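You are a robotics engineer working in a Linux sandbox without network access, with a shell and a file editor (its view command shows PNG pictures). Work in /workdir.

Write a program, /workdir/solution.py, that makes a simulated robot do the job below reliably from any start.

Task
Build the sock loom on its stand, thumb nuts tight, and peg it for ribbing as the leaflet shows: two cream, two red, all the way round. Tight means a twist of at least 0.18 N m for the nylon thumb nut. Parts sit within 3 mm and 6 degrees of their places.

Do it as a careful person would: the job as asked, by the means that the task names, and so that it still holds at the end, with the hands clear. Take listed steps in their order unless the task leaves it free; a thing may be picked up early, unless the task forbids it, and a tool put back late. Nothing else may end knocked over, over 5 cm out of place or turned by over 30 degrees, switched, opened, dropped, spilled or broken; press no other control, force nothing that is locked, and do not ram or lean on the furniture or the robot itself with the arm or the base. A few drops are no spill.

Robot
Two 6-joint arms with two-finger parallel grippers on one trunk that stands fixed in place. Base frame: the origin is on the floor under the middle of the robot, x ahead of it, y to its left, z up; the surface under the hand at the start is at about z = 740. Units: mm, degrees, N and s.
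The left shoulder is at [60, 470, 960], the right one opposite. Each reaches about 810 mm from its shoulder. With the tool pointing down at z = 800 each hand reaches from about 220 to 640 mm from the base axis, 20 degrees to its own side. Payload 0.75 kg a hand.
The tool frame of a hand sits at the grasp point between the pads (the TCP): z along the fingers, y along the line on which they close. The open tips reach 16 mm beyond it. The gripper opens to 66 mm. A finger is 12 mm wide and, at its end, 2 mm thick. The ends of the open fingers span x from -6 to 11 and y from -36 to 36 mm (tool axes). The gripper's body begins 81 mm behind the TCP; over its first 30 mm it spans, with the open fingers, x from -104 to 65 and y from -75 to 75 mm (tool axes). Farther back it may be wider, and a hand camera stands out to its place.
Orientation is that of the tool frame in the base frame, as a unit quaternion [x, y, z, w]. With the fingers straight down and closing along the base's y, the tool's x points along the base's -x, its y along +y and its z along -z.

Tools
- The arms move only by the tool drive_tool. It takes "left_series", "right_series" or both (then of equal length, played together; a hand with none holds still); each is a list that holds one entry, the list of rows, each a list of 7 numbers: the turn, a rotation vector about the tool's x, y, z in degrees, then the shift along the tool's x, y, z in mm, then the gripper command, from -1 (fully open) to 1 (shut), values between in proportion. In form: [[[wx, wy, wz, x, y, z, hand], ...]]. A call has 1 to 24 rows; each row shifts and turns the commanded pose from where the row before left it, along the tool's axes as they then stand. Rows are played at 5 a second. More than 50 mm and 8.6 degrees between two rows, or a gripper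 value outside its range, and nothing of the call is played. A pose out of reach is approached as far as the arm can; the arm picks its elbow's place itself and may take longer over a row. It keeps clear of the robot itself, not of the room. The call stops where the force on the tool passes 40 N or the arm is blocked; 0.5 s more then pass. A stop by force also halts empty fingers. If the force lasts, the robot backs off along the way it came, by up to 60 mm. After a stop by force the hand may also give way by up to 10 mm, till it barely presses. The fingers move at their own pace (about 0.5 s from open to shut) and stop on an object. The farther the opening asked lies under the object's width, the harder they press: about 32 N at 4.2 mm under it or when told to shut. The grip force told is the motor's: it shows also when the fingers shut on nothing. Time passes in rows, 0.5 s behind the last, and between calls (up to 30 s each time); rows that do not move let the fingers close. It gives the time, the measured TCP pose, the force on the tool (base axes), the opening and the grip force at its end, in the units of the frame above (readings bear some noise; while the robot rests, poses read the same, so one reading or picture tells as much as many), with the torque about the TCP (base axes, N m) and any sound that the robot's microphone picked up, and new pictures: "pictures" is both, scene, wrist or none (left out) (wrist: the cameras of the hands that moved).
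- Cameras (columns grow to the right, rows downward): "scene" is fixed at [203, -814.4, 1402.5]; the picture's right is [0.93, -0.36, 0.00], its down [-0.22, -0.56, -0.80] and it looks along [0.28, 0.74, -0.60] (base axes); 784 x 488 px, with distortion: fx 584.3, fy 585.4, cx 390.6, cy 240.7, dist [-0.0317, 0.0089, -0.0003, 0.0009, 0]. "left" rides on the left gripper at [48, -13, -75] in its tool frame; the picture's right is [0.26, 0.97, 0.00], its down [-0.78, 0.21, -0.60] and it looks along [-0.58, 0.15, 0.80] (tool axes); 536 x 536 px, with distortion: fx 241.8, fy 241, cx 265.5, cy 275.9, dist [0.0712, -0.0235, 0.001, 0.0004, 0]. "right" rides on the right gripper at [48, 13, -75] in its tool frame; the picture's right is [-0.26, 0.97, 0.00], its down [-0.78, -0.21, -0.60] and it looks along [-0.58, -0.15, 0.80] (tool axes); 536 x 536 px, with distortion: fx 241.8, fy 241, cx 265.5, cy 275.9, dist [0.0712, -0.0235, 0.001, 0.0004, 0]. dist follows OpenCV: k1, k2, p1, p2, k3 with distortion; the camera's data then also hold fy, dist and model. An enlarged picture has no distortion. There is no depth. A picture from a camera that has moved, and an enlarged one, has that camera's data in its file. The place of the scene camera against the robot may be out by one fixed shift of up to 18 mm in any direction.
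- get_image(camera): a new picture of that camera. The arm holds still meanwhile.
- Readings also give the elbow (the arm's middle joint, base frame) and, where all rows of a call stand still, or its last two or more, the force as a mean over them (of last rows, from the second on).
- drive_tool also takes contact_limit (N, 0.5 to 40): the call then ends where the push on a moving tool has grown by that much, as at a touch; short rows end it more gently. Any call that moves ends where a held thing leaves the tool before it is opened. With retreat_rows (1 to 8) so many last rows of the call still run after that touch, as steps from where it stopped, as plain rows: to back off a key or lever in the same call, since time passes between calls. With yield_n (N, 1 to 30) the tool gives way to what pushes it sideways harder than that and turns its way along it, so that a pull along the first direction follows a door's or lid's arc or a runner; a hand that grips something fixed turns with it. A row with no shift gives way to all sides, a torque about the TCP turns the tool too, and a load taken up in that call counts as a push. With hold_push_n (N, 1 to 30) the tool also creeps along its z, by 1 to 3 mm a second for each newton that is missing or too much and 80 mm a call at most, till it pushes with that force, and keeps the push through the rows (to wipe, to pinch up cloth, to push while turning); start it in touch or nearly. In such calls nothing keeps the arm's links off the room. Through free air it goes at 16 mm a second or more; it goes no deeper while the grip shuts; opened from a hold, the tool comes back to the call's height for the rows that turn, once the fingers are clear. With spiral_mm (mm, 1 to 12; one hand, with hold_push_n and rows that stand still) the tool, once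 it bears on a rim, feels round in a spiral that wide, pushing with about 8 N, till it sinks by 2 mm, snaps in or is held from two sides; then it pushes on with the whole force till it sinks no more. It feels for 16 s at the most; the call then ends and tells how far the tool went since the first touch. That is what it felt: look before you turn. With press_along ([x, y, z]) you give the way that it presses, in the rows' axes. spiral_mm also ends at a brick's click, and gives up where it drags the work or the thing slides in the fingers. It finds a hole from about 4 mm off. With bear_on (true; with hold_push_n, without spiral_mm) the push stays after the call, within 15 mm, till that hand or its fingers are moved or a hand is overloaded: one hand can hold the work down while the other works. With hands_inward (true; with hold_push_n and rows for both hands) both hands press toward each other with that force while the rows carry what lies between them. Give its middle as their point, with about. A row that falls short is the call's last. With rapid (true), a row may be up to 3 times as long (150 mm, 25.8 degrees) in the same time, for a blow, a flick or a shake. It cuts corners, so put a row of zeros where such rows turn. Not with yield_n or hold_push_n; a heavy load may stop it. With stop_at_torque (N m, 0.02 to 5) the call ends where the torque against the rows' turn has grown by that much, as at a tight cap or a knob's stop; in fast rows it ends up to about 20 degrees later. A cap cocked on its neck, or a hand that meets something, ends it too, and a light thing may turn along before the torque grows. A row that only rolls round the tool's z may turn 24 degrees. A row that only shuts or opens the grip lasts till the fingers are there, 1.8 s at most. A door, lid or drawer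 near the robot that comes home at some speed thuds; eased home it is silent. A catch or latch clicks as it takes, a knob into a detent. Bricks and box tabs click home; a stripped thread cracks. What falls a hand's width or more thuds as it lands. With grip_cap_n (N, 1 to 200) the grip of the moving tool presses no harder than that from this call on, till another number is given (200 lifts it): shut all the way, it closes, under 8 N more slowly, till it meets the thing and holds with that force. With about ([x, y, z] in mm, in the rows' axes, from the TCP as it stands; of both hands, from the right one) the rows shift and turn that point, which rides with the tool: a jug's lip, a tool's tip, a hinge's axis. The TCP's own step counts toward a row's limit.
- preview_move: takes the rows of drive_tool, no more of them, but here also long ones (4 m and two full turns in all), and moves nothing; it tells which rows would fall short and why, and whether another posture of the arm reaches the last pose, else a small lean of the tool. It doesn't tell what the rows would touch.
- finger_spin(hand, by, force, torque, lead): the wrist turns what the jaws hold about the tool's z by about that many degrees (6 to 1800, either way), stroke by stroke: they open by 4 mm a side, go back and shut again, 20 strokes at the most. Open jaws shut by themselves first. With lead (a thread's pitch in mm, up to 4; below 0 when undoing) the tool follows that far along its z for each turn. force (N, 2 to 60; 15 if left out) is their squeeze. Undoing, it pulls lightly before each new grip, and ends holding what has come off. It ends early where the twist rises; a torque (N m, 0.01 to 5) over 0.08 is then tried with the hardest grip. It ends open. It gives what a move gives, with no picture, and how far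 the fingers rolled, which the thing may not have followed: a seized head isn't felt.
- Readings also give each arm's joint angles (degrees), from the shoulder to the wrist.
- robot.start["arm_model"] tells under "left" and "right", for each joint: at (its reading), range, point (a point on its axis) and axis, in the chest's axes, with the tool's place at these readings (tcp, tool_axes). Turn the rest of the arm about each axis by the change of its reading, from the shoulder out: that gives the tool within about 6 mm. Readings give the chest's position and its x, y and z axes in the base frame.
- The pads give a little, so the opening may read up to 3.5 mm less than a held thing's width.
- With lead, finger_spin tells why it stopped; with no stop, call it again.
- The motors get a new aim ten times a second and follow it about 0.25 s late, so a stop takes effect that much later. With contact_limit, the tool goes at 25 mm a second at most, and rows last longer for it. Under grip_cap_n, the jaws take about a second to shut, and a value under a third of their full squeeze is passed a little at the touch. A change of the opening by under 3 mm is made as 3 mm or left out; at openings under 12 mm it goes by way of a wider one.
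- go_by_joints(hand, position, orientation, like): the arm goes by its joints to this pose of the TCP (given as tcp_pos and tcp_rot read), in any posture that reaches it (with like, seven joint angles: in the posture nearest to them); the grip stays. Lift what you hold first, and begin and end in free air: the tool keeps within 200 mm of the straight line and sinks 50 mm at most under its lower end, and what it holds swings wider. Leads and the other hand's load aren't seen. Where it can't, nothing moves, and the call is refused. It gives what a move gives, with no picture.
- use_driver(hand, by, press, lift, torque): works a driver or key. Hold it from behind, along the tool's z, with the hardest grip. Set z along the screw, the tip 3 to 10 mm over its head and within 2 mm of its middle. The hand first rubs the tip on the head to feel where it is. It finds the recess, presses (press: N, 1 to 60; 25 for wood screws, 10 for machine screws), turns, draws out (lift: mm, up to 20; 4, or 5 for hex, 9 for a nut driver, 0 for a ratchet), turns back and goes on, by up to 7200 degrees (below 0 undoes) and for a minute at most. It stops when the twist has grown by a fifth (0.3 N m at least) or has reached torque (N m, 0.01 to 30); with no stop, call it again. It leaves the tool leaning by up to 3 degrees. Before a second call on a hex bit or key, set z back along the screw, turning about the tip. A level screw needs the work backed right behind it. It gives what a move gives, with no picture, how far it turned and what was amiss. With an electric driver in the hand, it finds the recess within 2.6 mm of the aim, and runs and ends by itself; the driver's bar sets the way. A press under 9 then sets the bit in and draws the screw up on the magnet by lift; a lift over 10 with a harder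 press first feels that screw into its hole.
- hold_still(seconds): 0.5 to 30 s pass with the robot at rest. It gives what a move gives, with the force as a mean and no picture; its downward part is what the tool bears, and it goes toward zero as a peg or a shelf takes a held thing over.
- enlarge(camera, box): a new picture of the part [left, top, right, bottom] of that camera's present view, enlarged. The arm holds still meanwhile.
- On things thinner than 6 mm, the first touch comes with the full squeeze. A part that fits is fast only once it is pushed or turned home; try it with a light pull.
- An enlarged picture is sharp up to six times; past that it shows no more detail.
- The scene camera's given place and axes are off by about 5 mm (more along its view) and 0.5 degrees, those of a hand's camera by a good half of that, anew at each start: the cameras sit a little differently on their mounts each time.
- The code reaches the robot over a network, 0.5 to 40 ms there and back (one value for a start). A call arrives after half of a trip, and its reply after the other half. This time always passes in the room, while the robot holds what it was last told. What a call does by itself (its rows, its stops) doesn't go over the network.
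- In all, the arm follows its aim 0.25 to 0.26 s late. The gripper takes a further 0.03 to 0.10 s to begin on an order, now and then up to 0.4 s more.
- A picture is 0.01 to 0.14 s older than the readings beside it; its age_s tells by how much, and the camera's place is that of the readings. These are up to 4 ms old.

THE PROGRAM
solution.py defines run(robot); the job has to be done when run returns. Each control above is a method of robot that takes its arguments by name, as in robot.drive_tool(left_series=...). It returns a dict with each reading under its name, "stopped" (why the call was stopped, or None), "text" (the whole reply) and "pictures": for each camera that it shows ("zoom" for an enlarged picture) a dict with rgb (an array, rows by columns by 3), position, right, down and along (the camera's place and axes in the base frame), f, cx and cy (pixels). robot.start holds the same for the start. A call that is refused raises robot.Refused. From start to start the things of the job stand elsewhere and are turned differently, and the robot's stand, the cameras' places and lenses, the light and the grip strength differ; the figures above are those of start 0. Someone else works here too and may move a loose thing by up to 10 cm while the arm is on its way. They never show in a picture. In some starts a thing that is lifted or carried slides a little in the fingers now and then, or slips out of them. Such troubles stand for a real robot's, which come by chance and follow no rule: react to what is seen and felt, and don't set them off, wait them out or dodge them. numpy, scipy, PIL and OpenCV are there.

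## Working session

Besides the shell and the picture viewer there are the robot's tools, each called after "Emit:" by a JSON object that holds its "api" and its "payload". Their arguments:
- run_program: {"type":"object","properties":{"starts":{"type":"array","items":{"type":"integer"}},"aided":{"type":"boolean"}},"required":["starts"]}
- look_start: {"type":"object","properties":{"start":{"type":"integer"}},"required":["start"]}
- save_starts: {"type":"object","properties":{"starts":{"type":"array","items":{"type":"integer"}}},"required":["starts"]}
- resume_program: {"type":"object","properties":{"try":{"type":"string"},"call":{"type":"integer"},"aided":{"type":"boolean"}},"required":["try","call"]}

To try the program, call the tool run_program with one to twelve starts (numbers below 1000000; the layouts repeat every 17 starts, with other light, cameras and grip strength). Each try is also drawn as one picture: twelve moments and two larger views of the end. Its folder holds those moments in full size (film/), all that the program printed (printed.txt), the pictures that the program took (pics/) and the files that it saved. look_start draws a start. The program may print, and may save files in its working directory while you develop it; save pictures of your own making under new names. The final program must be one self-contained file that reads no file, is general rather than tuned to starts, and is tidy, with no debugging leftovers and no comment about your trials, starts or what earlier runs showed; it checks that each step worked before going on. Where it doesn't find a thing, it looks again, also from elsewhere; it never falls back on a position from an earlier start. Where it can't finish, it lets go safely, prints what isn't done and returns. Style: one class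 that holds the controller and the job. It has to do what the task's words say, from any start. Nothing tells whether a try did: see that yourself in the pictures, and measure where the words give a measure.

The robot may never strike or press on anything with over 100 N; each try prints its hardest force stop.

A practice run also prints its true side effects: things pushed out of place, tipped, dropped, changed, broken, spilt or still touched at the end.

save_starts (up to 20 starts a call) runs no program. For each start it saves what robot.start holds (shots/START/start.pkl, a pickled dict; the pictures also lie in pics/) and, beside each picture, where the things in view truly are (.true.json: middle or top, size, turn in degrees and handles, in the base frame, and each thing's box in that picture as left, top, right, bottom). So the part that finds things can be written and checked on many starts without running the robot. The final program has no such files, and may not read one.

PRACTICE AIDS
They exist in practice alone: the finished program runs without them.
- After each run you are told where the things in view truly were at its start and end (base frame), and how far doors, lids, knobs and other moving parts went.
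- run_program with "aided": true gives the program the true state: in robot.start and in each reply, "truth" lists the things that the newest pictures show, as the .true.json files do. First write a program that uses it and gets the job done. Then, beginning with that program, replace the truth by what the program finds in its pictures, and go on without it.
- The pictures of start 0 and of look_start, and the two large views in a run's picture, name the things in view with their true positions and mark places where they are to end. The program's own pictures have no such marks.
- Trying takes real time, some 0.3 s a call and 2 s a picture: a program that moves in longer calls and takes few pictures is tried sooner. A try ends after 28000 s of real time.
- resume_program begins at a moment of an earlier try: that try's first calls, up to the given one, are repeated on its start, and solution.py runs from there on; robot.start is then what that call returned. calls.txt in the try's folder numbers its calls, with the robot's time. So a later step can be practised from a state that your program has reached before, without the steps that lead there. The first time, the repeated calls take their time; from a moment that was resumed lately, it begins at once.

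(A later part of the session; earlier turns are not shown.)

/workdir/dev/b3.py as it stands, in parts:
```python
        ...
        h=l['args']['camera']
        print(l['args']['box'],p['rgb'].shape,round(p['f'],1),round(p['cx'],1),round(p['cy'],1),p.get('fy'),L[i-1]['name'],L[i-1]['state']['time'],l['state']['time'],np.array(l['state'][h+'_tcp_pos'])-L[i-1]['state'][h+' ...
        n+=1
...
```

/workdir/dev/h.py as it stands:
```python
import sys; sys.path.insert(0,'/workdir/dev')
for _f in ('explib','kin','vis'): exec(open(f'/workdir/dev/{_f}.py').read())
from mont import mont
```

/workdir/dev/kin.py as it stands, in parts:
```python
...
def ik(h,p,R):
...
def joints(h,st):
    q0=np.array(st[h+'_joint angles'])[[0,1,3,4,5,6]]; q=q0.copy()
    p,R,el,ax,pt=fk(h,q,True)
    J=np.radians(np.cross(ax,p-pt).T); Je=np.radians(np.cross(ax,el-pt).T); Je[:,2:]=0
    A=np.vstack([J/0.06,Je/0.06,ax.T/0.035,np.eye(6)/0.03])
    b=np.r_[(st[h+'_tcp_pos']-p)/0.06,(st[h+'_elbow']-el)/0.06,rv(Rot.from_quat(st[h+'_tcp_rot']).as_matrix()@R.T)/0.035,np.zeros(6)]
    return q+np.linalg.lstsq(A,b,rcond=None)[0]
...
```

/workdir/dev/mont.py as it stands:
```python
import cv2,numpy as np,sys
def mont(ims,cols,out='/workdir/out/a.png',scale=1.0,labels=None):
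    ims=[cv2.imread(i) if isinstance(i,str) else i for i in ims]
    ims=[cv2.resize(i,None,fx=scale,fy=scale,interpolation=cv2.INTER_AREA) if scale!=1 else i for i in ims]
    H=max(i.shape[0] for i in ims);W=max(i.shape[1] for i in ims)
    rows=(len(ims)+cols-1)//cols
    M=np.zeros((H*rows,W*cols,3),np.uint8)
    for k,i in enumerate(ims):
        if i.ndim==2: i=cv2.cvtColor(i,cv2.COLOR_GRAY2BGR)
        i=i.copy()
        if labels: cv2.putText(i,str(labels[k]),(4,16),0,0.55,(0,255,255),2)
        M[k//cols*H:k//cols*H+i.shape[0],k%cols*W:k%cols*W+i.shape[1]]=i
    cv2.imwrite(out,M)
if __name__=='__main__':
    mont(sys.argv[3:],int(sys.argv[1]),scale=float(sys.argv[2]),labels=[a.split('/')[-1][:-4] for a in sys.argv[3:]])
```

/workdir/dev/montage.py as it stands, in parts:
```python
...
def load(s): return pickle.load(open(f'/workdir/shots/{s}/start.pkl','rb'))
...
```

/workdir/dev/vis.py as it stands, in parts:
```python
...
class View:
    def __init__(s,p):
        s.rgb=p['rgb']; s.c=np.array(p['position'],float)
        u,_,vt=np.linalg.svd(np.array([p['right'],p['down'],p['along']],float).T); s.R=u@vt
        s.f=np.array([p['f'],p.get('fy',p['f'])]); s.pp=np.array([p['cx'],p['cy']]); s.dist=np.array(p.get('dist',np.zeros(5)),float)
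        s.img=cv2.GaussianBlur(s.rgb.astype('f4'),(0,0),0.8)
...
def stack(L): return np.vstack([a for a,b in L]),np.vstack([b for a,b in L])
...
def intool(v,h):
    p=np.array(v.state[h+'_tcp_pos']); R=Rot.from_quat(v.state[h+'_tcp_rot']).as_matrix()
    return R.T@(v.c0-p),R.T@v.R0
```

```bash
cd /workdir; cat dev/e1.py | head -30; cat > dev/b4.py <<'E'
exec(open('/workdir/dev/h.py').read())
L=pickle.load(open('runs/004_start6/log.pkl','rb'))['log']
h='right'; q0=None
for l in L[2:60]:
    if l['name']!='drive_tool': continue
    q=joints(h,l['state']); qc=ik(h,*l['cmd'][h])
    if q0 is None: q0=qc
    print(l['tag'],'cmd',qc-q0,'q',q-q0,'lag',qc-q)
E
python3 dev/b4.py
```

```text
def run(robot):
    x=X(robot)
    h='right'
    for i in range(3): x.rel(h,[0,0,0],tag='zero')
    r=x.goto(h,[400,-100,950],DOWN,tag='a',pictures='wrist'); print(r['text']); print(r.keys())
    for i in range(2): x.rel(h,[0,0,0],tag='zero')
    r=x.call('hold_still',seconds=2); print(r['text'])
    for d in ([1,0,0],[-1,0,0],[0,1,0],[0,-1,0],[0,0,-1],[0,0,1]):
        for i in range(8): x.rel(h,d,tag='step%s'%d)
    x.goto('left',[350,300,1000],DOWN,tag='away')
    for p in ([450,0,900],[400,0,860],[450,-60,860],[450,60,860]):
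        x.goto(h,p,DOWN,tag='stand',pictures='wrist')
        x.zoom(h,[134,60,402,328],'stand')
    x.goto(h,[450,0,900],DOWN@Ry(-30),tag='tilt',pictures='both')
    x.goto(h,[450,0,900],DOWN@Ry(30),tag='tilt',pictures='both')
    x.goto(h,[450,0,900],Rz(60)@DOWN,tag='yaw',pictures='both')
    x.goto(h,[450,0,900],Rz(-60)@DOWN,tag='yaw',pictures='both')
    x.goto(h,[450,0,900],DOWN,tag='g',g=0,pictures='wrist')
    x.goto(h,[450,0,900],DOWN,tag='g',g=1,pictures='wrist')
    x.save()
    print([ (l['name'],round(l['real'],2)) for l in x.log])
zero cmd [0. 0. 0. 0. 0. 0.] q [-0.   -0.01  0.01  0.01  0.01 -0.01] lag [ 0.    0.01 -0.01 -0.01 -0.01  0.01]
a cmd [ 12.66  26.64 -25.35  -0.03  -2.53  12.31] q [ 12.61  26.43 -25.18  -0.32  -1.97  11.92] lag [ 0.05  0.21 -0.17  0.29 -0.56  0.39]
zero cmd [ 12.66  26.64 -25.35  -0.03  -2.53  12.31] q [ 12.59  26.67 -25.53  -0.35  -1.81  11.97] lag [ 0.07 -0.03  0.18  0.32 -0.72  0.34]
zero cmd [ 12.66  26.64 -25.35  -0.03  -2.53  12.31] q [ 12.59  26.67 -25.54  -0.35  -1.8   11.97] lag [ 0.07 -0.03  0.19  0.32 -0.73  0.34]
step[1, 0, 0] cmd [ 12.57  26.79 -25.61  -0.03  -2.43  12.23] q [ 12.59  26.68 -25.61  -0.35  -1.85  11.97] lag [-0.02  0.11  0.    0.32 -0.57  0.26]
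step[1, 0, 0] cmd [ 12.49  26.95 -25.87  -0.03  -2.32  12.15] q [ 12.65  26.93 -25.92  -0.41  -1.75  12.  ] lag [-0.16  0.02  0.05  0.39 -0.57  0.14]
step[1, 0, 0] cmd [ 12.4   27.1  -26.13  -0.03  -2.21  12.06] q [ 12.59  27.17 -26.4   -0.32  -1.53  11.97] lag [-0.18 -0.06  0.27  0.29 -0.69  0.09]
step[1, 0, 0] cmd [ 12.32  27.26 -26.4   -0.03  -2.1   11.98] q [ 12.69  27.29 -26.45  -0.45  -1.45  12.02] lag [-0.37 -0.03  0.06  0.43 -0.66 -0.04]
step[1, 0, 0] cmd [ 12.24  27.42 -26.66  -0.03  -1.99  11.9 ] q [ 12.61  27.45 -26.75  -0.32  -1.33  11.98] lag [-0.37 -0.03  0.08  0.29 -0.66 -0.08]
step[1, 0, 0] cmd [ 12.16  27.57 -26.93  -0.03  -1.88  11.81] q [ 12.57  27.73 -27.08  -0.33  -1.33  12.01] lag [-0.42 -0.16  0.15  0.31 -0.55 -0.2 ]
step[1, 0, 0] cmd [ 12.07  27.73 -27.2   -0.03  -1.77  11.73] q [ 12.41  27.73 -27.15  -0.34  -1.35  11.99] lag [-0.33  0.   -0.05  0.32 -0.42 -0.26]
step[1, 0, 0] cmd [ 11.99  27.89 -27.47  -0.03  -1.66  11.65] q [ 12.41  27.97 -27.64  -0.3   -1.02  11.99] lag [-0.42 -0.08  0.17  0.27 -0.64 -0.34]
step[-1, 0, 0] cmd [ 12.07  27.73 -27.2   -0.03  -1.77  11.73] q [ 12.4   27.98 -27.65  -0.3   -1.03  11.99] lag [-0.33 -0.24  0.45  0.28 -0.75 -0.26]
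step[-1, 0, 0] cmd [ 12.16  27.57 -26.93  -0.03  -1.88  11.81] q [ 12.39  27.97 -27.63  -0.32  -1.18  11.98] lag [-0.24 -0.39  0.7   0.29 -0.7  -0.17]
step[-1, 0, 0] cmd [ 12.24  27.42 -26.66  -0.03  -1.99  11.9 ] q [ 12.4   27.97 -27.58  -0.31  -1.43  11.99] lag [-0.16 -0.55  0.92  0.28 -0.57 -0.09]
step[-1, 0, 0] cmd [ 12.32  27.26 -26.4   -0.03  -2.1   11.98] q [ 12.4   27.98 -27.42  -0.32  -1.52  11.99] lag [-0.08 -0.72  1.03  0.29 -0.58 -0.01]
step[-1, 0, 0] cmd [ 12.4   27.1  -26.13  -0.03  -2.21  12.06] q [ 12.41  27.98 -26.67  -0.33  -1.94  11.99] lag [-0.   -0.87  0.54  0.31 -0.27  0.07]
step[-1, 0, 0] cmd [ 12.49  26.95 -25.87  -0.03  -2.32  12.15] q [ 12.4   27.92 -26.6   -0.31  -1.99  11.99] lag [ 0.09 -0.97  0.74  0.29 -0.33  0.16]
step[-1, 0, 0] cmd [ 12.57  26.79 -25.61  -0.03  -2.43  12.23] q [ 12.38  27.9  -26.25  -0.29  -2.06  11.98] lag [ 0.19 -1.1   0.64  0.27 -0.37  0.25]
step[-1, 0, 0] cmd [ 12.66  26.64 -25.35  -0.03  -2.53  12.31] q [ 12.4   27.89 -26.16  -0.31  -2.06  11.99] lag [ 0.26 -1.25  0.82  0.28 -0.47  0.33]
step[0, 1, 0] cmd [ 12.73  26.81 -25.63  -0.03  -2.42  12.39] q [ 12.47  27.83 -26.07  -0.41  -2.13  12.02] lag [ 0.26 -1.02  0.44  0.38 -0.29  0.37]
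step[0, 1, 0] cmd [ 12.81  26.98 -25.91  -0.03  -2.3   12.47] q [ 12.52  27.82 -26.09  -0.38  -2.12  12.04] lag [ 0.29 -0.85  0.17  0.35 -0.18  0.43]
step[0, 1, 0] cmd [ 12.89  27.14 -26.2   -0.03  -2.18  12.54] q [ 12.64  27.83 -26.11  -0.32  -1.93  12.21] lag [ 0.25 -0.69 -0.09  0.3  -0.25  0.34]
step[0, 1, 0] cmd [ 12.96  27.31 -26.49  -0.03  -2.07  12.62] q [ 12.66  27.83 -26.35  -0.29  -1.82  12.21] lag [ 0.3  -0.51 -0.14  0.26 -0.24  0.41]
step[0, 1, 0] cmd [ 13.04  27.48 -26.78  -0.03  -1.95  12.7 ] q [ 12.74  27.89 -26.72  -0.34  -1.58  12.25] lag [ 0.3  -0.4  -0.06  0.31 -0.37  0.45]
step[0, 1, 0] cmd [ 13.11  27.66 -27.07  -0.03  -1.83  12.77] q [ 12.89  27.85 -26.71  -0.36  -1.59  12.43] lag [ 0.22 -0.2  -0.36  0.33 -0.24  0.35]
step[0, 1, 0] cmd [ 13.19  27.83 -27.36  -0.03  -1.71  12.85] q [ 12.92  27.87 -27.1   -0.35  -1.5   12.5 ] lag [ 0.27 -0.04 -0.26  0.32 -0.21  0.35]
step[0, 1, 0] cmd [ 13.27  28.   -27.66  -0.03  -1.58  12.92] q [ 13.07  27.91 -27.43  -0.32  -1.31  12.62] lag [ 0.19  0.1  -0.22  0.3  -0.27  0.31]
step[0, -1, 0] cmd [ 13.19  27.83 -27.36  -0.03  -1.71  12.85] q [ 13.07  27.91 -27.43  -0.32  -1.31  12.62] lag [ 0.12 -0.08  0.07  0.3  -0.4   0.23]
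step[0, -1, 0] cmd [ 13.11  27.66 -27.07  -0.03  -1.83  12.77] q [ 13.07  27.91 -27.45  -0.33  -1.37  12.62] lag [ 0.04 -0.25  0.38  0.3  -0.45  0.16]
step[0, -1, 0] cmd [ 13.04  27.48 -26.78  -0.03  -1.95  12.7 ] q [ 13.08  27.91 -27.43  -0.32  -1.45  12.62] lag [-0.04 -0.43  0.66  0.29 -0.5   0.08]
step[0, -1, 0] cmd [ 12.96  27.31 -26.49  -0.03  -2.07  12.62] q [ 13.08  27.93 -27.34  -0.32  -1.59  12.62] lag [-0.12 -0.61  0.86  0.29 -0.47  0.  ]
step[0, -1, 0] cmd [ 12.89  27.14 -26.2   -0.03  -2.18  12.54] q [ 13.09  27.92 -27.02  -0.33  -1.65  12.63] lag [-0.21 -0.77  0.82  0.3  -0.54 -0.08]
step[0, -1, 0] cmd [ 12.81  26.98 -25.91  -0.03  -2.3   12.47] q [ 13.05  27.85 -26.65  -0.28  -1.91  12.61] lag [-0.24 -0.87  0.73  0.25 -0.39 -0.14]
step[0, -1, 0] cmd [ 12.73  26.81 -25.63  -0.03  -2.42  12.39] q [ 13.05  27.83 -26.43  -0.27  -2.04  12.61] lag [-0.32 -1.03  0.8   0.24 -0.38 -0.22]
step[0, -1, 0] cmd [ 12.66  26.64 -25.35  -0.03  -2.53  12.31] q [ 13.05  27.82 -26.38  -0.27  -2.06  12.61] lag [-0.4  -1.18  1.04  0.25 -0.48 -0.29]
step[0, 0, -1] cmd [ 12.66  26.67 -25.2   -0.03  -2.7   12.31] q [ 13.04  27.82 -26.04  -0.3   -2.23  12.6 ] lag [-0.38 -1.15  0.84  0.27 -0.48 -0.29]
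step[0, 0, -1] cmd [ 12.66  26.7  -25.06  -0.03  -2.88  12.31] q [ 13.03  27.82 -25.63  -0.31  -2.62  12.6 ] lag [-0.37 -1.12  0.56  0.28 -0.26 -0.29]
step[0, 0, -1] cmd [ 12.66  26.73 -24.92  -0.03  -3.05  12.31] q [ 13.02  27.82 -25.63  -0.31  -2.7   12.6 ] lag [-0.37 -1.09  0.71  0.29 -0.35 -0.29]
step[0, 0, -1] cmd [ 12.66  26.76 -24.78  -0.03  -3.22  12.31] q [ 13.02  27.81 -25.61  -0.31  -2.74  12.6 ] lag [-0.37 -1.05  0.83  0.29 -0.48 -0.29]
step[0, 0, -1] cmd [ 12.66  26.79 -24.64  -0.03  -3.39  12.31] q [ 13.02  27.81 -25.54  -0.32  -2.88  12.6 ] lag [-0.36 -1.02  0.91  0.29 -0.51 -0.28]
step[0, 0, -1] cmd [ 12.66  26.82 -24.5   -0.03  -3.56  12.31] q [ 13.01  27.8  -25.25  -0.29  -3.16  12.59] lag [-0.36 -0.97  0.75  0.27 -0.41 -0.28]
step[0, 0, -1] cmd [ 12.66  26.85 -24.36  -0.03  -3.73  12.31] q [ 12.95  27.8  -25.06  -0.33  -3.31  12.51] lag [-0.29 -0.95  0.69  0.3  -0.42 -0.2 ]
step[0, 0, -1] cmd [ 12.66  26.89 -24.22  -0.03  -3.9   12.31] q [ 12.95  27.8  -25.02  -0.33  -3.49  12.51] lag [-0.29 -0.92  0.8   0.31 -0.41 -0.2 ]
step[0, 0, 1] cmd [ 12.66  26.85 -24.36  -0.03  -3.73  12.31] q [ 12.94  27.79 -24.99  -0.34  -3.5   12.51] lag [-0.29 -0.94  0.63  0.31 -0.23 -0.2 ]
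step[0, 0, 1] cmd [ 12.66  26.82 -24.5   -0.03  -3.56  12.31] q [ 12.94  27.78 -24.99  -0.34  -3.36  12.51] lag [-0.28 -0.96  0.49  0.31 -0.2  -0.19]
step[0, 0, 1] cmd [ 12.66  26.79 -24.64  -0.03  -3.39  12.31] q [ 12.94  27.78 -24.99  -0.37  -3.08  12.51] lag [-0.28 -0.99  0.35  0.34 -0.31 -0.2 ]
step[0, 0, 1] cmd [ 12.66  26.76 -24.78  -0.03  -3.22  12.31] q [ 12.93  27.78 -24.99  -0.35  -3.03  12.5 ] lag [-0.27 -1.02  0.21  0.32 -0.19 -0.19]
step[0, 0, 1] cmd [ 12.66  26.73 -24.92  -0.03  -3.05  12.31] q [ 12.94  27.76 -25.06  -0.38  -2.69  12.56] lag [-0.28 -1.04  0.14  0.35 -0.36 -0.25]
step[0, 0, 1] cmd [ 12.66  26.7  -25.06  -0.03  -2.88  12.31] q [ 12.93  27.76 -25.08  -0.36  -2.6   12.55] lag [-0.27 -1.06  0.02  0.33 -0.28 -0.24]
step[0, 0, 1] cmd [ 12.66  26.67 -25.2   -0.03  -2.7   12.31] q [ 12.88  27.69 -25.02  -0.29  -2.65  12.53] lag [-0.22 -1.02 -0.18  0.27 -0.06 -0.21]
step[0, 0, 1] cmd [ 12.66  26.64 -25.35  -0.03  -2.53  12.31] q [ 12.87  27.69 -25.21  -0.3   -2.34  12.52] lag [-0.21 -1.05 -0.14  0.27 -0.19 -0.21]
away cmd [ 12.66  26.64 -25.35  -0.03  -2.53  12.31] q [ 12.86  27.69 -25.28  -0.28  -2.28  12.52] lag [-0.2  -1.05 -0.06  0.25 -0.25 -0.2 ]Traceback (most recent call last):
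  File "/workdir/dev/b4.py", line 8, in <module>
    print(l['tag'],'cmd',qc-q0,'q',q-q0,'lag',qc-q)
                         ~~^~~
TypeError: unsupported operand type(s) for -: 'NoneType' and 'float'
```

```bash
mkdir -p /workdir/src; cd /workdir; cat > src/a_head.py <<'E'
"""Builds the sock loom on its stand and pegs it for ribbing.

Lengths are in mm and angles in degrees.  A pose is a 4 x 4 matrix in the base
frame.  A part's own frame sits under its middle, z up, y along its length.
"""
from types import SimpleNamespace

import cv2
import numpy as np
from scipy.optimize import least_squares
from scipy.spatial.transform import Rotation

# ---------------------------------------------------------------- poses


def turn(axis, angle):
    """The pose (or poses) turned about axis 0, 1 or 2."""
    a = np.radians(angle)
    i, j = (axis + 1) % 3, (axis + 2) % 3
    pose = np.zeros(np.shape(a) + (4, 4)) + np.eye(4)
    pose[..., i, i] = pose[..., j, j] = np.cos(a)
    pose[..., j, i], pose[..., i, j] = np.sin(a), -np.sin(a)
    return pose


def shift(x=0.0, y=0.0, z=0.0):
    """The pose (or poses) shifted by x, y and z."""
    step = np.stack(np.broadcast_arrays(x, y, z), -1)
    pose = np.zeros(step.shape[:-1] + (4, 4)) + np.eye(4)
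    pose[..., :3, 3] = step
    return pose


def nudged(pose, change):
    """The pose shifted, and turned about its own origin, along the outer axes."""
    new = pose.copy()
    new[:3, :3] = Rotation.from_rotvec(change[3:], degrees=True).as_matrix() @ pose[:3, :3]
    new[:3, 3] += change[:3]
    return new


def change_between(old, new):
    """The shift and the rotation vector that nudge one pose into the other."""
    spin = Rotation.from_matrix(new[..., :3, :3] @ np.swapaxes(old[..., :3, :3], -1, -2))
    return np.concatenate([new[..., :3, 3] - old[..., :3, 3], spin.as_rotvec(degrees=True)], -1)


def carried(pose, points):
    """Points of a frame, told in the frame outside it."""
    return np.asarray(points, float) @ np.swapaxes(pose[..., :3, :3], -1, -2) + pose[..., None, :3, 3]


def heading(pose):
    return np.degrees(np.arctan2(pose[1, 0], pose[0, 0]))


def lean(pose):
    return np.degrees(np.arccos(np.clip(pose[2, 2], -1, 1)))


inv = np.linalg.inv

# ---------------------------------------------------------------- the arms

SIDE = {"left": -1.0, "right": 1.0}
SHOULDER = {"left": np.array([60.0, 470.0, 960.0]), "right": np.array([60.0, -470.0, 960.0])}
UPPER_ARM, ELBOW_OFFSET, FOREARM, HAND = 300.0, 59.55, 300.0, 199.8
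JOINT_RANGE = np.array([[-170, -100, 6, -170, -100, -170], [170, 68, 174, 170, 123, 170]])
DOWN = turn(1, 180)


def forward(hand, q):
    """The tool's pose and the elbow's place at the joint angles q."""
    q, side = np.moveaxis(q, -1, 0), SIDE[hand]
    elbow = (shift(*SHOULDER[hand]) @ turn(2, side * q[0]) @ turn(1, q[1])
             @ shift(ELBOW_OFFSET, 0, UPPER_ARM))
    wrist = elbow @ turn(1, q[2] - 90) @ shift(FOREARM) @ turn(0, side * q[3]) @ turn(1, q[4])
    return wrist @ turn(0, side * q[5]) @ shift(HAND) @ turn(1, 90), elbow[..., :3, 3]


def backward(hand, pose):
    """The joint angles for a pose of the tool, NaN where it is out of reach."""
    side, upper = SIDE[hand], np.hypot(UPPER_ARM, ELBOW_OFFSET)
    x, y, z = np.moveaxis(pose[..., :3, 3] - HAND * pose[..., :3, 2] - SHOULDER[hand], -1, 0)
    span, rise = np.sqrt(x * x + y * y + z * z), np.degrees(np.arctan2(z, np.hypot(x, y)))
    with np.errstate(invalid="ignore"):
        above = np.degrees(np.arccos((upper ** 2 + span ** 2 - FOREARM ** 2) / (2 * upper * span)))
        below = np.degrees(np.arccos((FOREARM ** 2 + span ** 2 - upper ** 2) / (2 * FOREARM * span)))
    swing = np.degrees(np.arctan2(y, x))
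    pitch = 90 - rise - above - np.degrees(np.arctan2(ELBOW_OFFSET, UPPER_ARM))
    m = turn(1, rise - below) @ turn(2, -swing) @ pose @ turn(1, -90)
    wrist = np.degrees([side * np.arctan2(m[..., 1, 0], -m[..., 2, 0]),
                        np.arccos(np.clip(m[..., 0, 0], -1, 1)),
                        side * np.arctan2(m[..., 0, 1], m[..., 0, 2])])
    return np.stack([side * swing, pitch, below - rise - pitch + 90, *wrist], -1)


def jacobian(hand, q):
    """How the tool shifts and turns for a degree of each joint."""
    return change_between(forward(hand, q)[0], forward(hand, q + 0.01 * np.eye(6))[0]).T / 0.01


def read_pose(reply, hand):
    pose = shift(*reply[hand + "_tcp_pos"])
    pose[:3, :3] = Rotation.from_quat(reply[hand + "_tcp_rot"]).as_matrix()
    return pose


def read_joints(reply, hand):
    """The joint angles, sharpened by the readings of the tool and the elbow."""
    q = np.array(reply[hand + "_joint angles"], float)[[0, 1, 3, 4, 5, 6]]
    tool, elbow = forward(hand, q)
    weight = np.repeat([17, 28, 17, 33], [3, 3, 3, 6])
    slope = np.vstack([jacobian(hand, q), (forward(hand, q + 0.01 * np.eye(6))[1] - elbow).T / 0.01, np.eye(6)])
    miss = np.r_[change_between(tool, read_pose(reply, hand)), reply[hand + "_elbow"] - elbow, np.zeros(6)]
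    return q + np.linalg.lstsq(slope * weight[:, None], miss * weight, rcond=None)[0]


def camera_pose(picture):
    u, _, vt = np.linalg.svd(np.array([picture["right"], picture["down"], picture["along"]], float).T)
    pose = shift(*picture["position"])
    pose[:3, :3] = u @ vt
    return pose


def finger_corners(width):
    """The corners of the two fingers in the tool's frame."""
    levels = ((15.5, -1.2, 9.2, 2.2), (-16, -12.5, 15.5, 15.5), (-55, -30, 30, 23))
    one = np.array([(x, width / 2 + u, z) for z, back, front, thick in levels
                    for x in (back, front) for u in (0, thick)])
    return one, one * [1, -1, 1]

E
cat > src/b_shapes.py <<'E'
# ---------------------------------------------------------------- the parts' shapes

TABLE, MAT = 740.0, 749.0


def line(a, b):
    """Points along an edge, each with the edge's direction."""
    a, b = np.array(a, float), np.array(b, float)
    length = np.linalg.norm(b - a)
    count = max(2, int(length / 2.5))
    return np.c_[a + np.outer((np.arange(count) + 0.5) / count, b - a), np.tile((b - a) / length, (count, 1))]


def ring(x, y, z, radius, count=20):
    a = np.arange(count) * 2 * np.pi / count
    return np.c_[x + radius * np.cos(a), y + radius * np.sin(a), z + 0 * a, -np.sin(a), np.cos(a), 0 * a]


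def frame(x, y0, y1, z):
    """The four edges of a level rectangle."""
    corners = [(-x, y0, z), (x, y0, z), (x, y1, z), (-x, y1, z)]
    return np.vstack([line(corners[i - 1], corners[i]) for i in range(4)])


def posts(x, y, z0, z1):
    """The four upright edges at plus and minus x and y."""
    return np.vstack([line((a, b, z0), (a, b, z1)) for a in (-x, x) for b in (-y, y)])


def block(x, y0, y1, z):
    return (-x, y0, 0), (x, y1, z)


def wooden(name, level, edges, boxes, holes=(), half_turn=True):
    """A part made of boxes; it is sought by its edges and holes at the given level."""
    holes = [ring(x, y, level, radius) for x, y, radius in holes]
    return SimpleNamespace(name=name, level=level, edges=np.vstack(edges + holes), holes=holes,
                           boxes=np.array(boxes, float), profile=None, half_turn=half_turn)


def turned(name, profile, rims, boxes):
    """A round part given by its (height, radius) profile and the rims that show on it."""
    return SimpleNamespace(name=name, profile=np.array(profile, float), rims=rims, boxes=np.array(boxes, float))


STAND = wooden(
    "stand", 18,
    [frame(92, -115, 115, 18), frame(92, -115, 115, 0), frame(86, -104, 104, 25),
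     frame(75.8, 46.9, 93.3, 25), frame(75.8, -93.3, -46.9, 25)],
    [block(92, -115, 115, 18), block(86, -46.9, 46.9, 25), block(86, 93.3, 104, 25), block(86, -104, -93.3, 25),
     ((75.8, -104, 0), (86, 104, 25)), ((-86, -104, 0), (-75.8, 104, 25))])
BAR = wooden(
    "cross bar", 29,
    [frame(22, -75, -47.5, 29), frame(22, -24.5, 24.5, 29), frame(22, 47.5, 75, 29), frame(22, -75, 75, 0),
     frame(22, 24.5, 47.5, 10), frame(22, -47.5, -24.5, 10), posts(22, 75, 0, 29), posts(22, 47.5, 10, 29),
     posts(22, 24.5, 10, 29), ring(-6, 36, 39, 2.2, 8), ring(-6, -36, 39, 2.2, 8)],
    [block(22, -75, 75, 10), block(22, -75, -47.5, 29), block(22, -24.5, 24.5, 29), block(22, 47.5, 75, 29),
     ((-9, 33, 0), (-3, 39, 39)), ((-9, -39, 0), (-3, -33, 39))],
    [(12, 12, 4.15), (12, -12, 4.15)], half_turn=False)
RAIL = wooden(
    "rail", 20, [frame(11, -112, 112, 20), frame(11, -112, 112, 0), posts(11, 112, 0, 20)],
    [block(11, -112, 112, 20)], [(0, y, 4.15) for y in (-36, -12, 12, 36)] + [(0, y, 3.7) for y in (-76, 76)])
HOLDER = wooden(
    "peg holder", 20, [frame(40, -112, 112, 20), frame(40, -112, 112, 0), posts(40, 112, 0, 20)],
    [block(40, -112, 112, 20)])
PEG = turned("peg", [(0, 2.9), (1.3, 4), (14, 4), (14, 6), (44, 6), (46, 7), (50, 7), (53, 4.5)], (),
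             [((-6.5, -6.5, 0), (6.5, 6.5, 53))])
NUT = turned("thumb nut", [(0, 8), (6, 8), (6, 13), (16, 13), (16, 3)], (2, 3, 4),
             [((-12, -12, 0), (12, 12, 16))])


def round_outline(shape, eye):
    """The edges that a round part shows to an eye in its own frame."""
    profile, away, bearing = shape.profile, np.hypot(*eye[:2]), np.arctan2(eye[1], eye[0])
    edges = []
    for (z0, r0), (z1, r1) in zip(profile, profile[1:]):
        graze = (r0 + (r1 - r0) * (eye[2] - z0) / (z1 - z0)) / away if z1 - z0 > 2.5 else 1
        for angle in bearing + np.array([-1, 1]) * np.arccos(graze) if abs(graze) < 1 else ():
            out = np.array([np.cos(angle), np.sin(angle), 0])
            edges.append(line(out * r0 + [0, 0, z0], out * r1 + [0, 0, z1]))
    faces = np.diff(np.vstack([(0, 0), profile, (profile[-1, 0], 0)]), axis=0)
    for i, (z, radius) in enumerate(profile):
        rim = ring(0, 0, z, radius, 28)
        sight = eye - rim[:, :3]
        outward = (sight[:, :2] * rim[:, :2]).sum(1) / radius
        below, above = (outward * rise - sight[:, 2] * widening > 0 for rise, widening in faces[i:i + 2])
        edges.append(rim[below | above if i in shape.rims else below != above])
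    edges = np.vstack(edges)
    sight = eye - edges[:, :3]
    sight /= np.linalg.norm(sight, axis=1, keepdims=True)
    ray = edges[:, None, :3] + sight[:, None] * np.arange(0.8, 50, 0.8)[:, None]
    body = np.interp(ray[..., 2], profile[:, 0] + 1e-6 * np.arange(len(profile)), profile[:, 1], left=0, right=0)
    return edges[~(np.hypot(ray[..., 0], ray[..., 1]) < body - 0.15).any(1)]


def screened(points, eye, boxes, swell):
    """Which points the boxes hide from the eye."""
    sight = (eye - points)[:, None] + 1e-9
    a, b = (boxes[:, 0] - swell - points[:, None]) / sight, (boxes[:, 1] + swell - points[:, None]) / sight
    return (np.maximum(a, b).min(2) > np.maximum(np.minimum(a, b).max(2), 0)).any(1)

E
cat > src/c_see.py <<'E'
# ---------------------------------------------------------------- seeing


def make_view(picture, camera, tool, width):
    """A picture with its camera's pose and a mask of what the fingers leave free."""
    view = SimpleNamespace(rgb=picture["rgb"], camera=camera, f=picture["f"],
                           centre=np.array([picture["cx"], picture["cy"]]))
    view.tone = cv2.GaussianBlur(np.log(view.rgb.astype(np.float32) + 25), (0, 0), 0.8)
    view.free = np.zeros(view.rgb.shape[:2], np.uint8)
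    view.free[4:-4, 4:-4] = 1
    for corners in finger_corners(width):
        hull = cv2.convexHull(project(view, carried(tool, corners))[0].astype(np.int32))
        cv2.fillConvexPoly(view.free, hull, 0)
        cv2.polylines(view.free, [hull], True, 0, int(view.f / 20))
    return view


def project(view, points):
    """The pixels and the depths of points."""
    seen = (points - view.camera[:3, 3]) @ view.camera[:3, :3]
    depth = np.maximum(seen[..., 2], 5)
    return seen[..., :2] / depth[..., None] * view.f + view.centre, depth


def sample(image, pixels, how=cv2.INTER_LINEAR):
    return cv2.remap(image, pixels.astype(np.float32), None, how)


def visible_edges(view, shape, pose, others):
    """The part's edge points that the view shows: places, pixels, normals and depths."""
    eye = carried(inv(pose), [view.camera[:3, 3]])[0]
    if shape.profile is None:
        edges = shape.edges[~screened(shape.edges[:, :3], eye, shape.boxes, -0.1)]
    else:
        edges = round_outline(shape, eye)
    points = carried(pose, edges[:, :3])
    pixels, depth = project(view, points)
    along = project(view, points + 0.1 * edges[:, 3:] @ pose[:3, :3].T)[0] - pixels
    normals = along[:, ::-1] * [-1, 1] / (np.linalg.norm(along, axis=1, keepdims=True) + 1e-9)
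    shown = np.flatnonzero(sample(view.free, pixels[None], cv2.INTER_NEAREST)[0])
    for other in others:
        back = inv(other.pose)
        local = carried(back, np.vstack([points[shown], view.camera[:3, 3]]))
        shown = shown[~screened(local[:-1], local[-1], other.shape.boxes, 0.7)]
    return points[shown], pixels[shown], normals[shown], depth[shown]


def edge_offsets(view, pixels, normals, reach):
    """How far along each normal the picture's likeliest edge lies, and its contrast."""
    span = float(reach.max())
    steps = np.arange(-span - 1.5, span + 1.6, 0.5)
    lines = pixels[:, None] + normals[:, None] * steps[:, None]
    beside = (normals[:, ::-1] * [1.5, -1.5])[:, None]
    tone = sum(sample(view.tone, lines + k * beside) for k in (-1, 0, 1)) / 3
    slope, steps = np.linalg.norm(tone[:, 2:] - tone[:, :-2], axis=2), steps[2:-2]
    before, here, after = slope[:, :-2], slope[:, 1:-1], slope[:, 2:]
    peak = (here >= after) & (here > before) & (abs(steps) <= reach[:, None])
    merit = peak * np.sqrt(np.minimum(here, 0.3)) * np.exp(-(steps / reach[:, None]) ** 2)
    best = np.arange(len(pixels)), merit.argmax(1)
    bend = np.minimum(before[best] - 2 * here[best] + after[best], -1e-9)
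    return steps[best[1]] + 0.25 * (before[best] - after[best]) / bend, here[best] * peak[best]


def fit(shape, start, views, doubt, others=(), reaches=(5, 3, 2, 1.2, 0.7), axes=None):
    """Lays a part's edges on those of the pictures.

    doubt tells how far the pose may be off, along and about the given axes; reaches tell
    how far to seek the edges, pass by pass.  Gives the pose, the share of the edges that
    were found, their number, and the information that the pictures hold on the pose.
    """
    axes = np.kron(np.eye(2), np.eye(3) if axes is None else axes)
    prior = axes @ np.diag(1 / np.square(doubt, dtype=float)) @ axes.T
    result = SimpleNamespace(pose=start, share=0.0, count=0, information=np.zeros((6, 6)))
    for reach in reaches:
        rows = []
        for view in views:
            points, pixels, normals, depth = visible_edges(view, shape, result.pose, others)
            if len(points):
                scale = view.f / depth
                pull = np.c_[normals, -((pixels - view.centre) * normals).sum(1) / view.f] * scale[:, None]
                pull = pull @ view.camera[:3, :3].T
                wide = np.clip(reach * scale, 2, 40)
                rows.append(np.c_[pull, np.radians(np.cross(points - result.pose[:3, 3], pull)),
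                                  np.transpose(edge_offsets(view, pixels, normals, wide)), wide, scale])
        if not rows:
            return SimpleNamespace(pose=start, share=0.0, count=0, information=np.zeros((6, 6)))
        rows = np.vstack(rows)
        slope, (offset, contrast, wide, scale) = rows[:, :6], rows[:, 6:].T
        trust = np.clip(contrast / 0.06, 0, 1) * (contrast > 0.02)
        change, drift = np.zeros(6), change_between(start, result.pose)
        for width in (0.6, 0.4, 0.3, 0.25):
            weight = trust / (1 + ((offset - slope @ change) / (width * wide)) ** 2) ** 2
            information = slope.T @ (slope * weight[:, None])
            change = np.linalg.solve(information + prior, slope.T @ (weight * offset) - prior @ drift)
        found = (abs(offset - slope @ change) < np.maximum(1, 0.3 * scale)) & (contrast > 0.02)
        result = SimpleNamespace(pose=nudged(result.pose, change), share=found.mean(), count=found.sum(),
                                 information=information)
    return result


def plan_view(view, image, area, level, step):
    """A picture as seen from straight above on a level plane, and where it shows that plane."""
    x, y = np.meshgrid(np.arange(area[0], area[1], step), np.arange(area[2], area[3], step))
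    pixels = project(view, np.stack([x, y, np.full(x.shape, level)], -1))[0]
    return sample(image, pixels), sample(view.free, pixels, cv2.INTER_NEAREST).astype(np.float32)


def edge_directions(views, area, level, step):
    """The direction of the edges on a level plane, as the cosine and sine of twice its angle."""
    total, count = 0, 0
    for view in views:
        tone, shown = plan_view(view, view.tone, area, level, step)
        shown = cv2.erode(shown, np.ones((5, 5)))[..., None]
        gx, gy = cv2.Sobel(tone, -1, 1, 0) / (8 * step), cv2.Sobel(tone, -1, 0, 1) / (8 * step)
        doubled = np.stack([(gx * gx - gy * gy).sum(2), (2 * gx * gy).sum(2)], -1)
        total = total + shown * doubled / ((gx * gx + gy * gy).sum(2, keepdims=True) + 0.06 ** 2)
        count = count + shown
    return total / np.maximum(count, 1)


def peaks(score, count, apart):
    """The best places of a map of scores, some cells apart."""
    score = score.copy()
    for _ in range(count):
        row, column = np.unravel_index(score.argmax(), score.shape)
        yield row, column, score[row, column]
        cv2.circle(score, (int(column), int(row)), int(apart), float(score.min()), -1)


def wooden_candidates(shape, views, area, floor, count, step=1.5, headings=None):
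    """Poses in which a wooden part's top outline and holes match the pictures best."""
    field = edge_directions(views, area, floor + shape.level, step)
    top = shape.edges[(shape.edges[:, 2] == shape.level) & (shape.edges[:, 5] == 0)]
    half = int(np.linalg.norm(top[:, :2], axis=1).max() / step) + 3
    if headings is None:
        headings = np.arange(0, 180 if shape.half_turn else 360, 2.0)
    best, best_heading = np.full(field.shape[:2], -1, np.float32), np.zeros(field.shape[:2])
    for angle in headings:
        spin = turn(2, angle)[:2, :2]
        cells = np.round(top[:, :2] @ spin.T / step).astype(int) + half
        c, s = (top[:, 3:5] @ spin.T).T
        kernel = np.zeros((2 * half + 1, 2 * half + 1, 2), np.float32)
        np.add.at(kernel, (cells[:, 1], cells[:, 0]), np.c_[s * s - c * c, -2 * s * c] / len(top))
        score = sum(cv2.filter2D(field[..., k], -1, kernel[..., k], borderType=cv2.BORDER_CONSTANT) for k in (0, 1))
        best_heading[score > best] = angle
        best = np.maximum(best, score)
    return [(shift(area[0] + column * step, area[2] + row * step, floor) @ turn(2, best_heading[row, column]), score)
            for row, column, score in peaks(best, count, 6 / step)]

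E
cat > dev/m.py <<'E'
import sys,glob,pickle,json,time; sys.path.insert(0,'/workdir/dev')
for _f in sorted(glob.glob('/workdir/src/[a-y]_*.py')): exec(compile(open(_f).read(),_f,'exec'))
from mont import mont
np.set_printoptions(precision=2,suppress=True,linewidth=170)
def overlay(view,items,others=(),sc=1,im=None):
    if im is None: im=cv2.resize(view.rgb[:,:,::-1],None,fx=sc,fy=sc,interpolation=cv2.INTER_CUBIC)
    for shape,pose,*col in items:
        for p in visible_edges(view,shape,pose,others)[1]:
            cv2.circle(im,tuple(int(a) for a in np.round(((p+.5)*sc-.5)*8)),6,col[0] if col else (0,255,255),-1,cv2.LINE_AA,3)
    return im
def undist(p):
    K=np.array([[p['f'],0,p['cx']],[0,p['fy'],p['cy']],[0,0,1]]); N=K.copy(); N[1,1]=p['f']
    return dict(p,rgb=cv2.undistort(p['rgb'],K,np.array(p['dist'],float),None,N))
E
cat > dev/b5.py <<'E'
exec(open('/workdir/dev/m.py').read())
ims=[]
for s in range(17):
    S=pickle.load(open(f'shots/{s}/start.pkl','rb'))
    for h in ('left','right'):
        p=undist(S['pictures'][h]); q=read_joints(S,h); T=forward(h,q)[0]
        v=make_view(p,camera_pose(p),T,66)
        t=time.time(); C=wooden_candidates(STAND,[v],(250,650,-250,300),MAT,4,step=3,headings=np.arange(-30,31,3.))
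        F=[fit(STAND,c,[v],[20,20,10,3,3,5],reaches=(14,10,7,5,3,2,1.2)) for c,_ in C]; f=max(F,key=lambda f:f.count)
        print(s,h,[round(float(c[1]),2) for c in C],f.pose[:3,3],round(heading(f.pose),1),round(lean(f.pose),1),round(f.share,2),f.count,round(time.time()-t,1), abs(backward(h,T)-q).max()<1e-6)
        im=overlay(v,[(STAND,f.pose)]); im[v.free==0]//=2; im[v.free==0]+=60; ims.append(im)
mont(ims[:12],4,scale=.75)
E
python3 dev/b5.py
```

```text
0 left [0.26, 0.23, 0.22, 0.22] [438.7  -44.02 749.53] 3.2 9.2 0.62 457 0.3 True
0 right [0.23, 0.23, 0.23, 0.23] [451.64 -69.64 753.82] 3.8 1.8 0.59 474 0.3 True
1 left [0.33, 0.33, 0.31, 0.31] [446.23  76.23 753.63] 0.1 2.6 0.86 664 0.3 True
1 right [0.4, 0.36, 0.36, 0.35] [ 463.05 -203.25  740.53] 4.6 1.9 0.6 591 0.3 True
2 left [0.3, 0.28, 0.27, 0.27] [478.38  24.78 739.19] -2.7 1.0 0.93 636 0.3 True
2 right [0.0, 0.0, 0.0, 0.0] [ 250. -250.  749.] -30.0 0.0 0.0 0 0.1 True
3 left [0.31, 0.28, 0.26, 0.25] [446.46  22.07 752.78] 1.8 2.8 0.85 672 0.3 True
3 right [0.29, 0.28, 0.27, 0.27] [ 361.03 -204.69  744.63] -5.2 3.4 0.39 336 0.3 True
4 left [0.38, 0.32, 0.31, 0.3] [433.15  75.66 746.87] 0.8 0.2 0.89 701 0.3 True
4 right [0.41, 0.39, 0.37, 0.36] [438.65  72.43 750.83] 1.6 2.3 0.92 663 0.2 True
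5 left [0.32, 0.28, 0.27, 0.27] [422.65  12.49 744.29] 1.3 2.3 0.91 677 0.2 True
5 right [0.25, 0.24, 0.24, 0.23] [ 465.66 -213.59  750.84] -3.5 0.5 0.53 436 0.3 True
6 left [0.34, 0.32, 0.3, 0.28] [443.92  34.31 743.68] -3.0 3.5 0.92 739 0.3 True
6 right [0.22, 0.21, 0.21, 0.2] [ 375.15 -233.53  742.82] -6.6 5.1 0.32 280 0.3 True
7 left [0.3, 0.28, 0.25, 0.24] [436.93  59.96 747.05] 1.3 1.8 0.89 757 0.2 True
7 right [0.31, 0.29, 0.29, 0.29] [ 485.95 -203.34  746.02] 1.5 1.9 0.51 488 0.3 True
8 left [0.28, 0.28, 0.27, 0.27] [443.3  110.88 755.38] -1.2 2.4 0.86 659 0.3 True
8 right [0.44, 0.38, 0.37, 0.35] [ 466.31 -147.68  741.14] 1.0 3.8 0.58 497 0.3 True
9 left [0.35, 0.3, 0.28, 0.28] [389.68 -36.63 748.88] 3.5 2.2 0.85 641 0.3 True
9 right [0.29, 0.28, 0.25, 0.25] [366.11 -43.14 728.52] 5.5 1.6 0.86 419 0.3 True
10 left [0.31, 0.3, 0.3, 0.29] [453.44  21.52 756.32] 0.1 3.5 0.9 631 0.3 True
10 right [0.41, 0.37, 0.34, 0.3] [ 366.59 -201.53  748.04] 1.6 0.3 0.45 440 0.3 True
11 left [0.29, 0.28, 0.26, 0.24] [428.81 -44.88 750.57] -0.1 1.2 0.84 585 0.4 True
11 right [0.43, 0.4, 0.33, 0.31] [461.62 -49.52 759.81] -2.2 5.5 0.71 505 0.4 True
12 left [0.32, 0.27, 0.27, 0.25] [476.12 -32.67 744.89] -3.7 0.3 0.86 646 0.3 True
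12 right [0.21, 0.21, 0.21, 0.2] [ 482.32 -173.23  757.02] -2.6 2.3 0.39 348 0.2 True
13 left [0.34, 0.34, 0.31, 0.29] [477.28  62.96 752.86] -0.2 1.5 0.88 700 0.4 True
13 right [0.37, 0.32, 0.31, 0.29] [ 520.21 -182.86  753.24] 3.6 1.7 0.61 544 0.3 True
14 left [0.3, 0.28, 0.28, 0.28] [437.4   63.28 752.67] -1.0 3.4 0.84 740 0.4 True
14 right [0.45, 0.42, 0.4, 0.39] [433.42  65.86 743.45] 2.9 0.9 0.97 693 0.4 True
15 left [0.3, 0.29, 0.26, 0.25] [425.51 -26.84 749.77] 4.5 3.8 0.91 714 0.3 True
15 right [0.22, 0.21, 0.19, 0.19] [ 421.55 -239.69  751.19] 2.3 0.9 0.48 379 0.3 True
16 left [0.35, 0.34, 0.34, 0.33] [378.67 -82.09 749.26] -0.5 2.6 0.86 743 0.3 True
16 right [0.26, 0.25, 0.23, 0.23] [371.55 -87.34 759.65] -2.2 5.0 0.78 331 0.2 True
```

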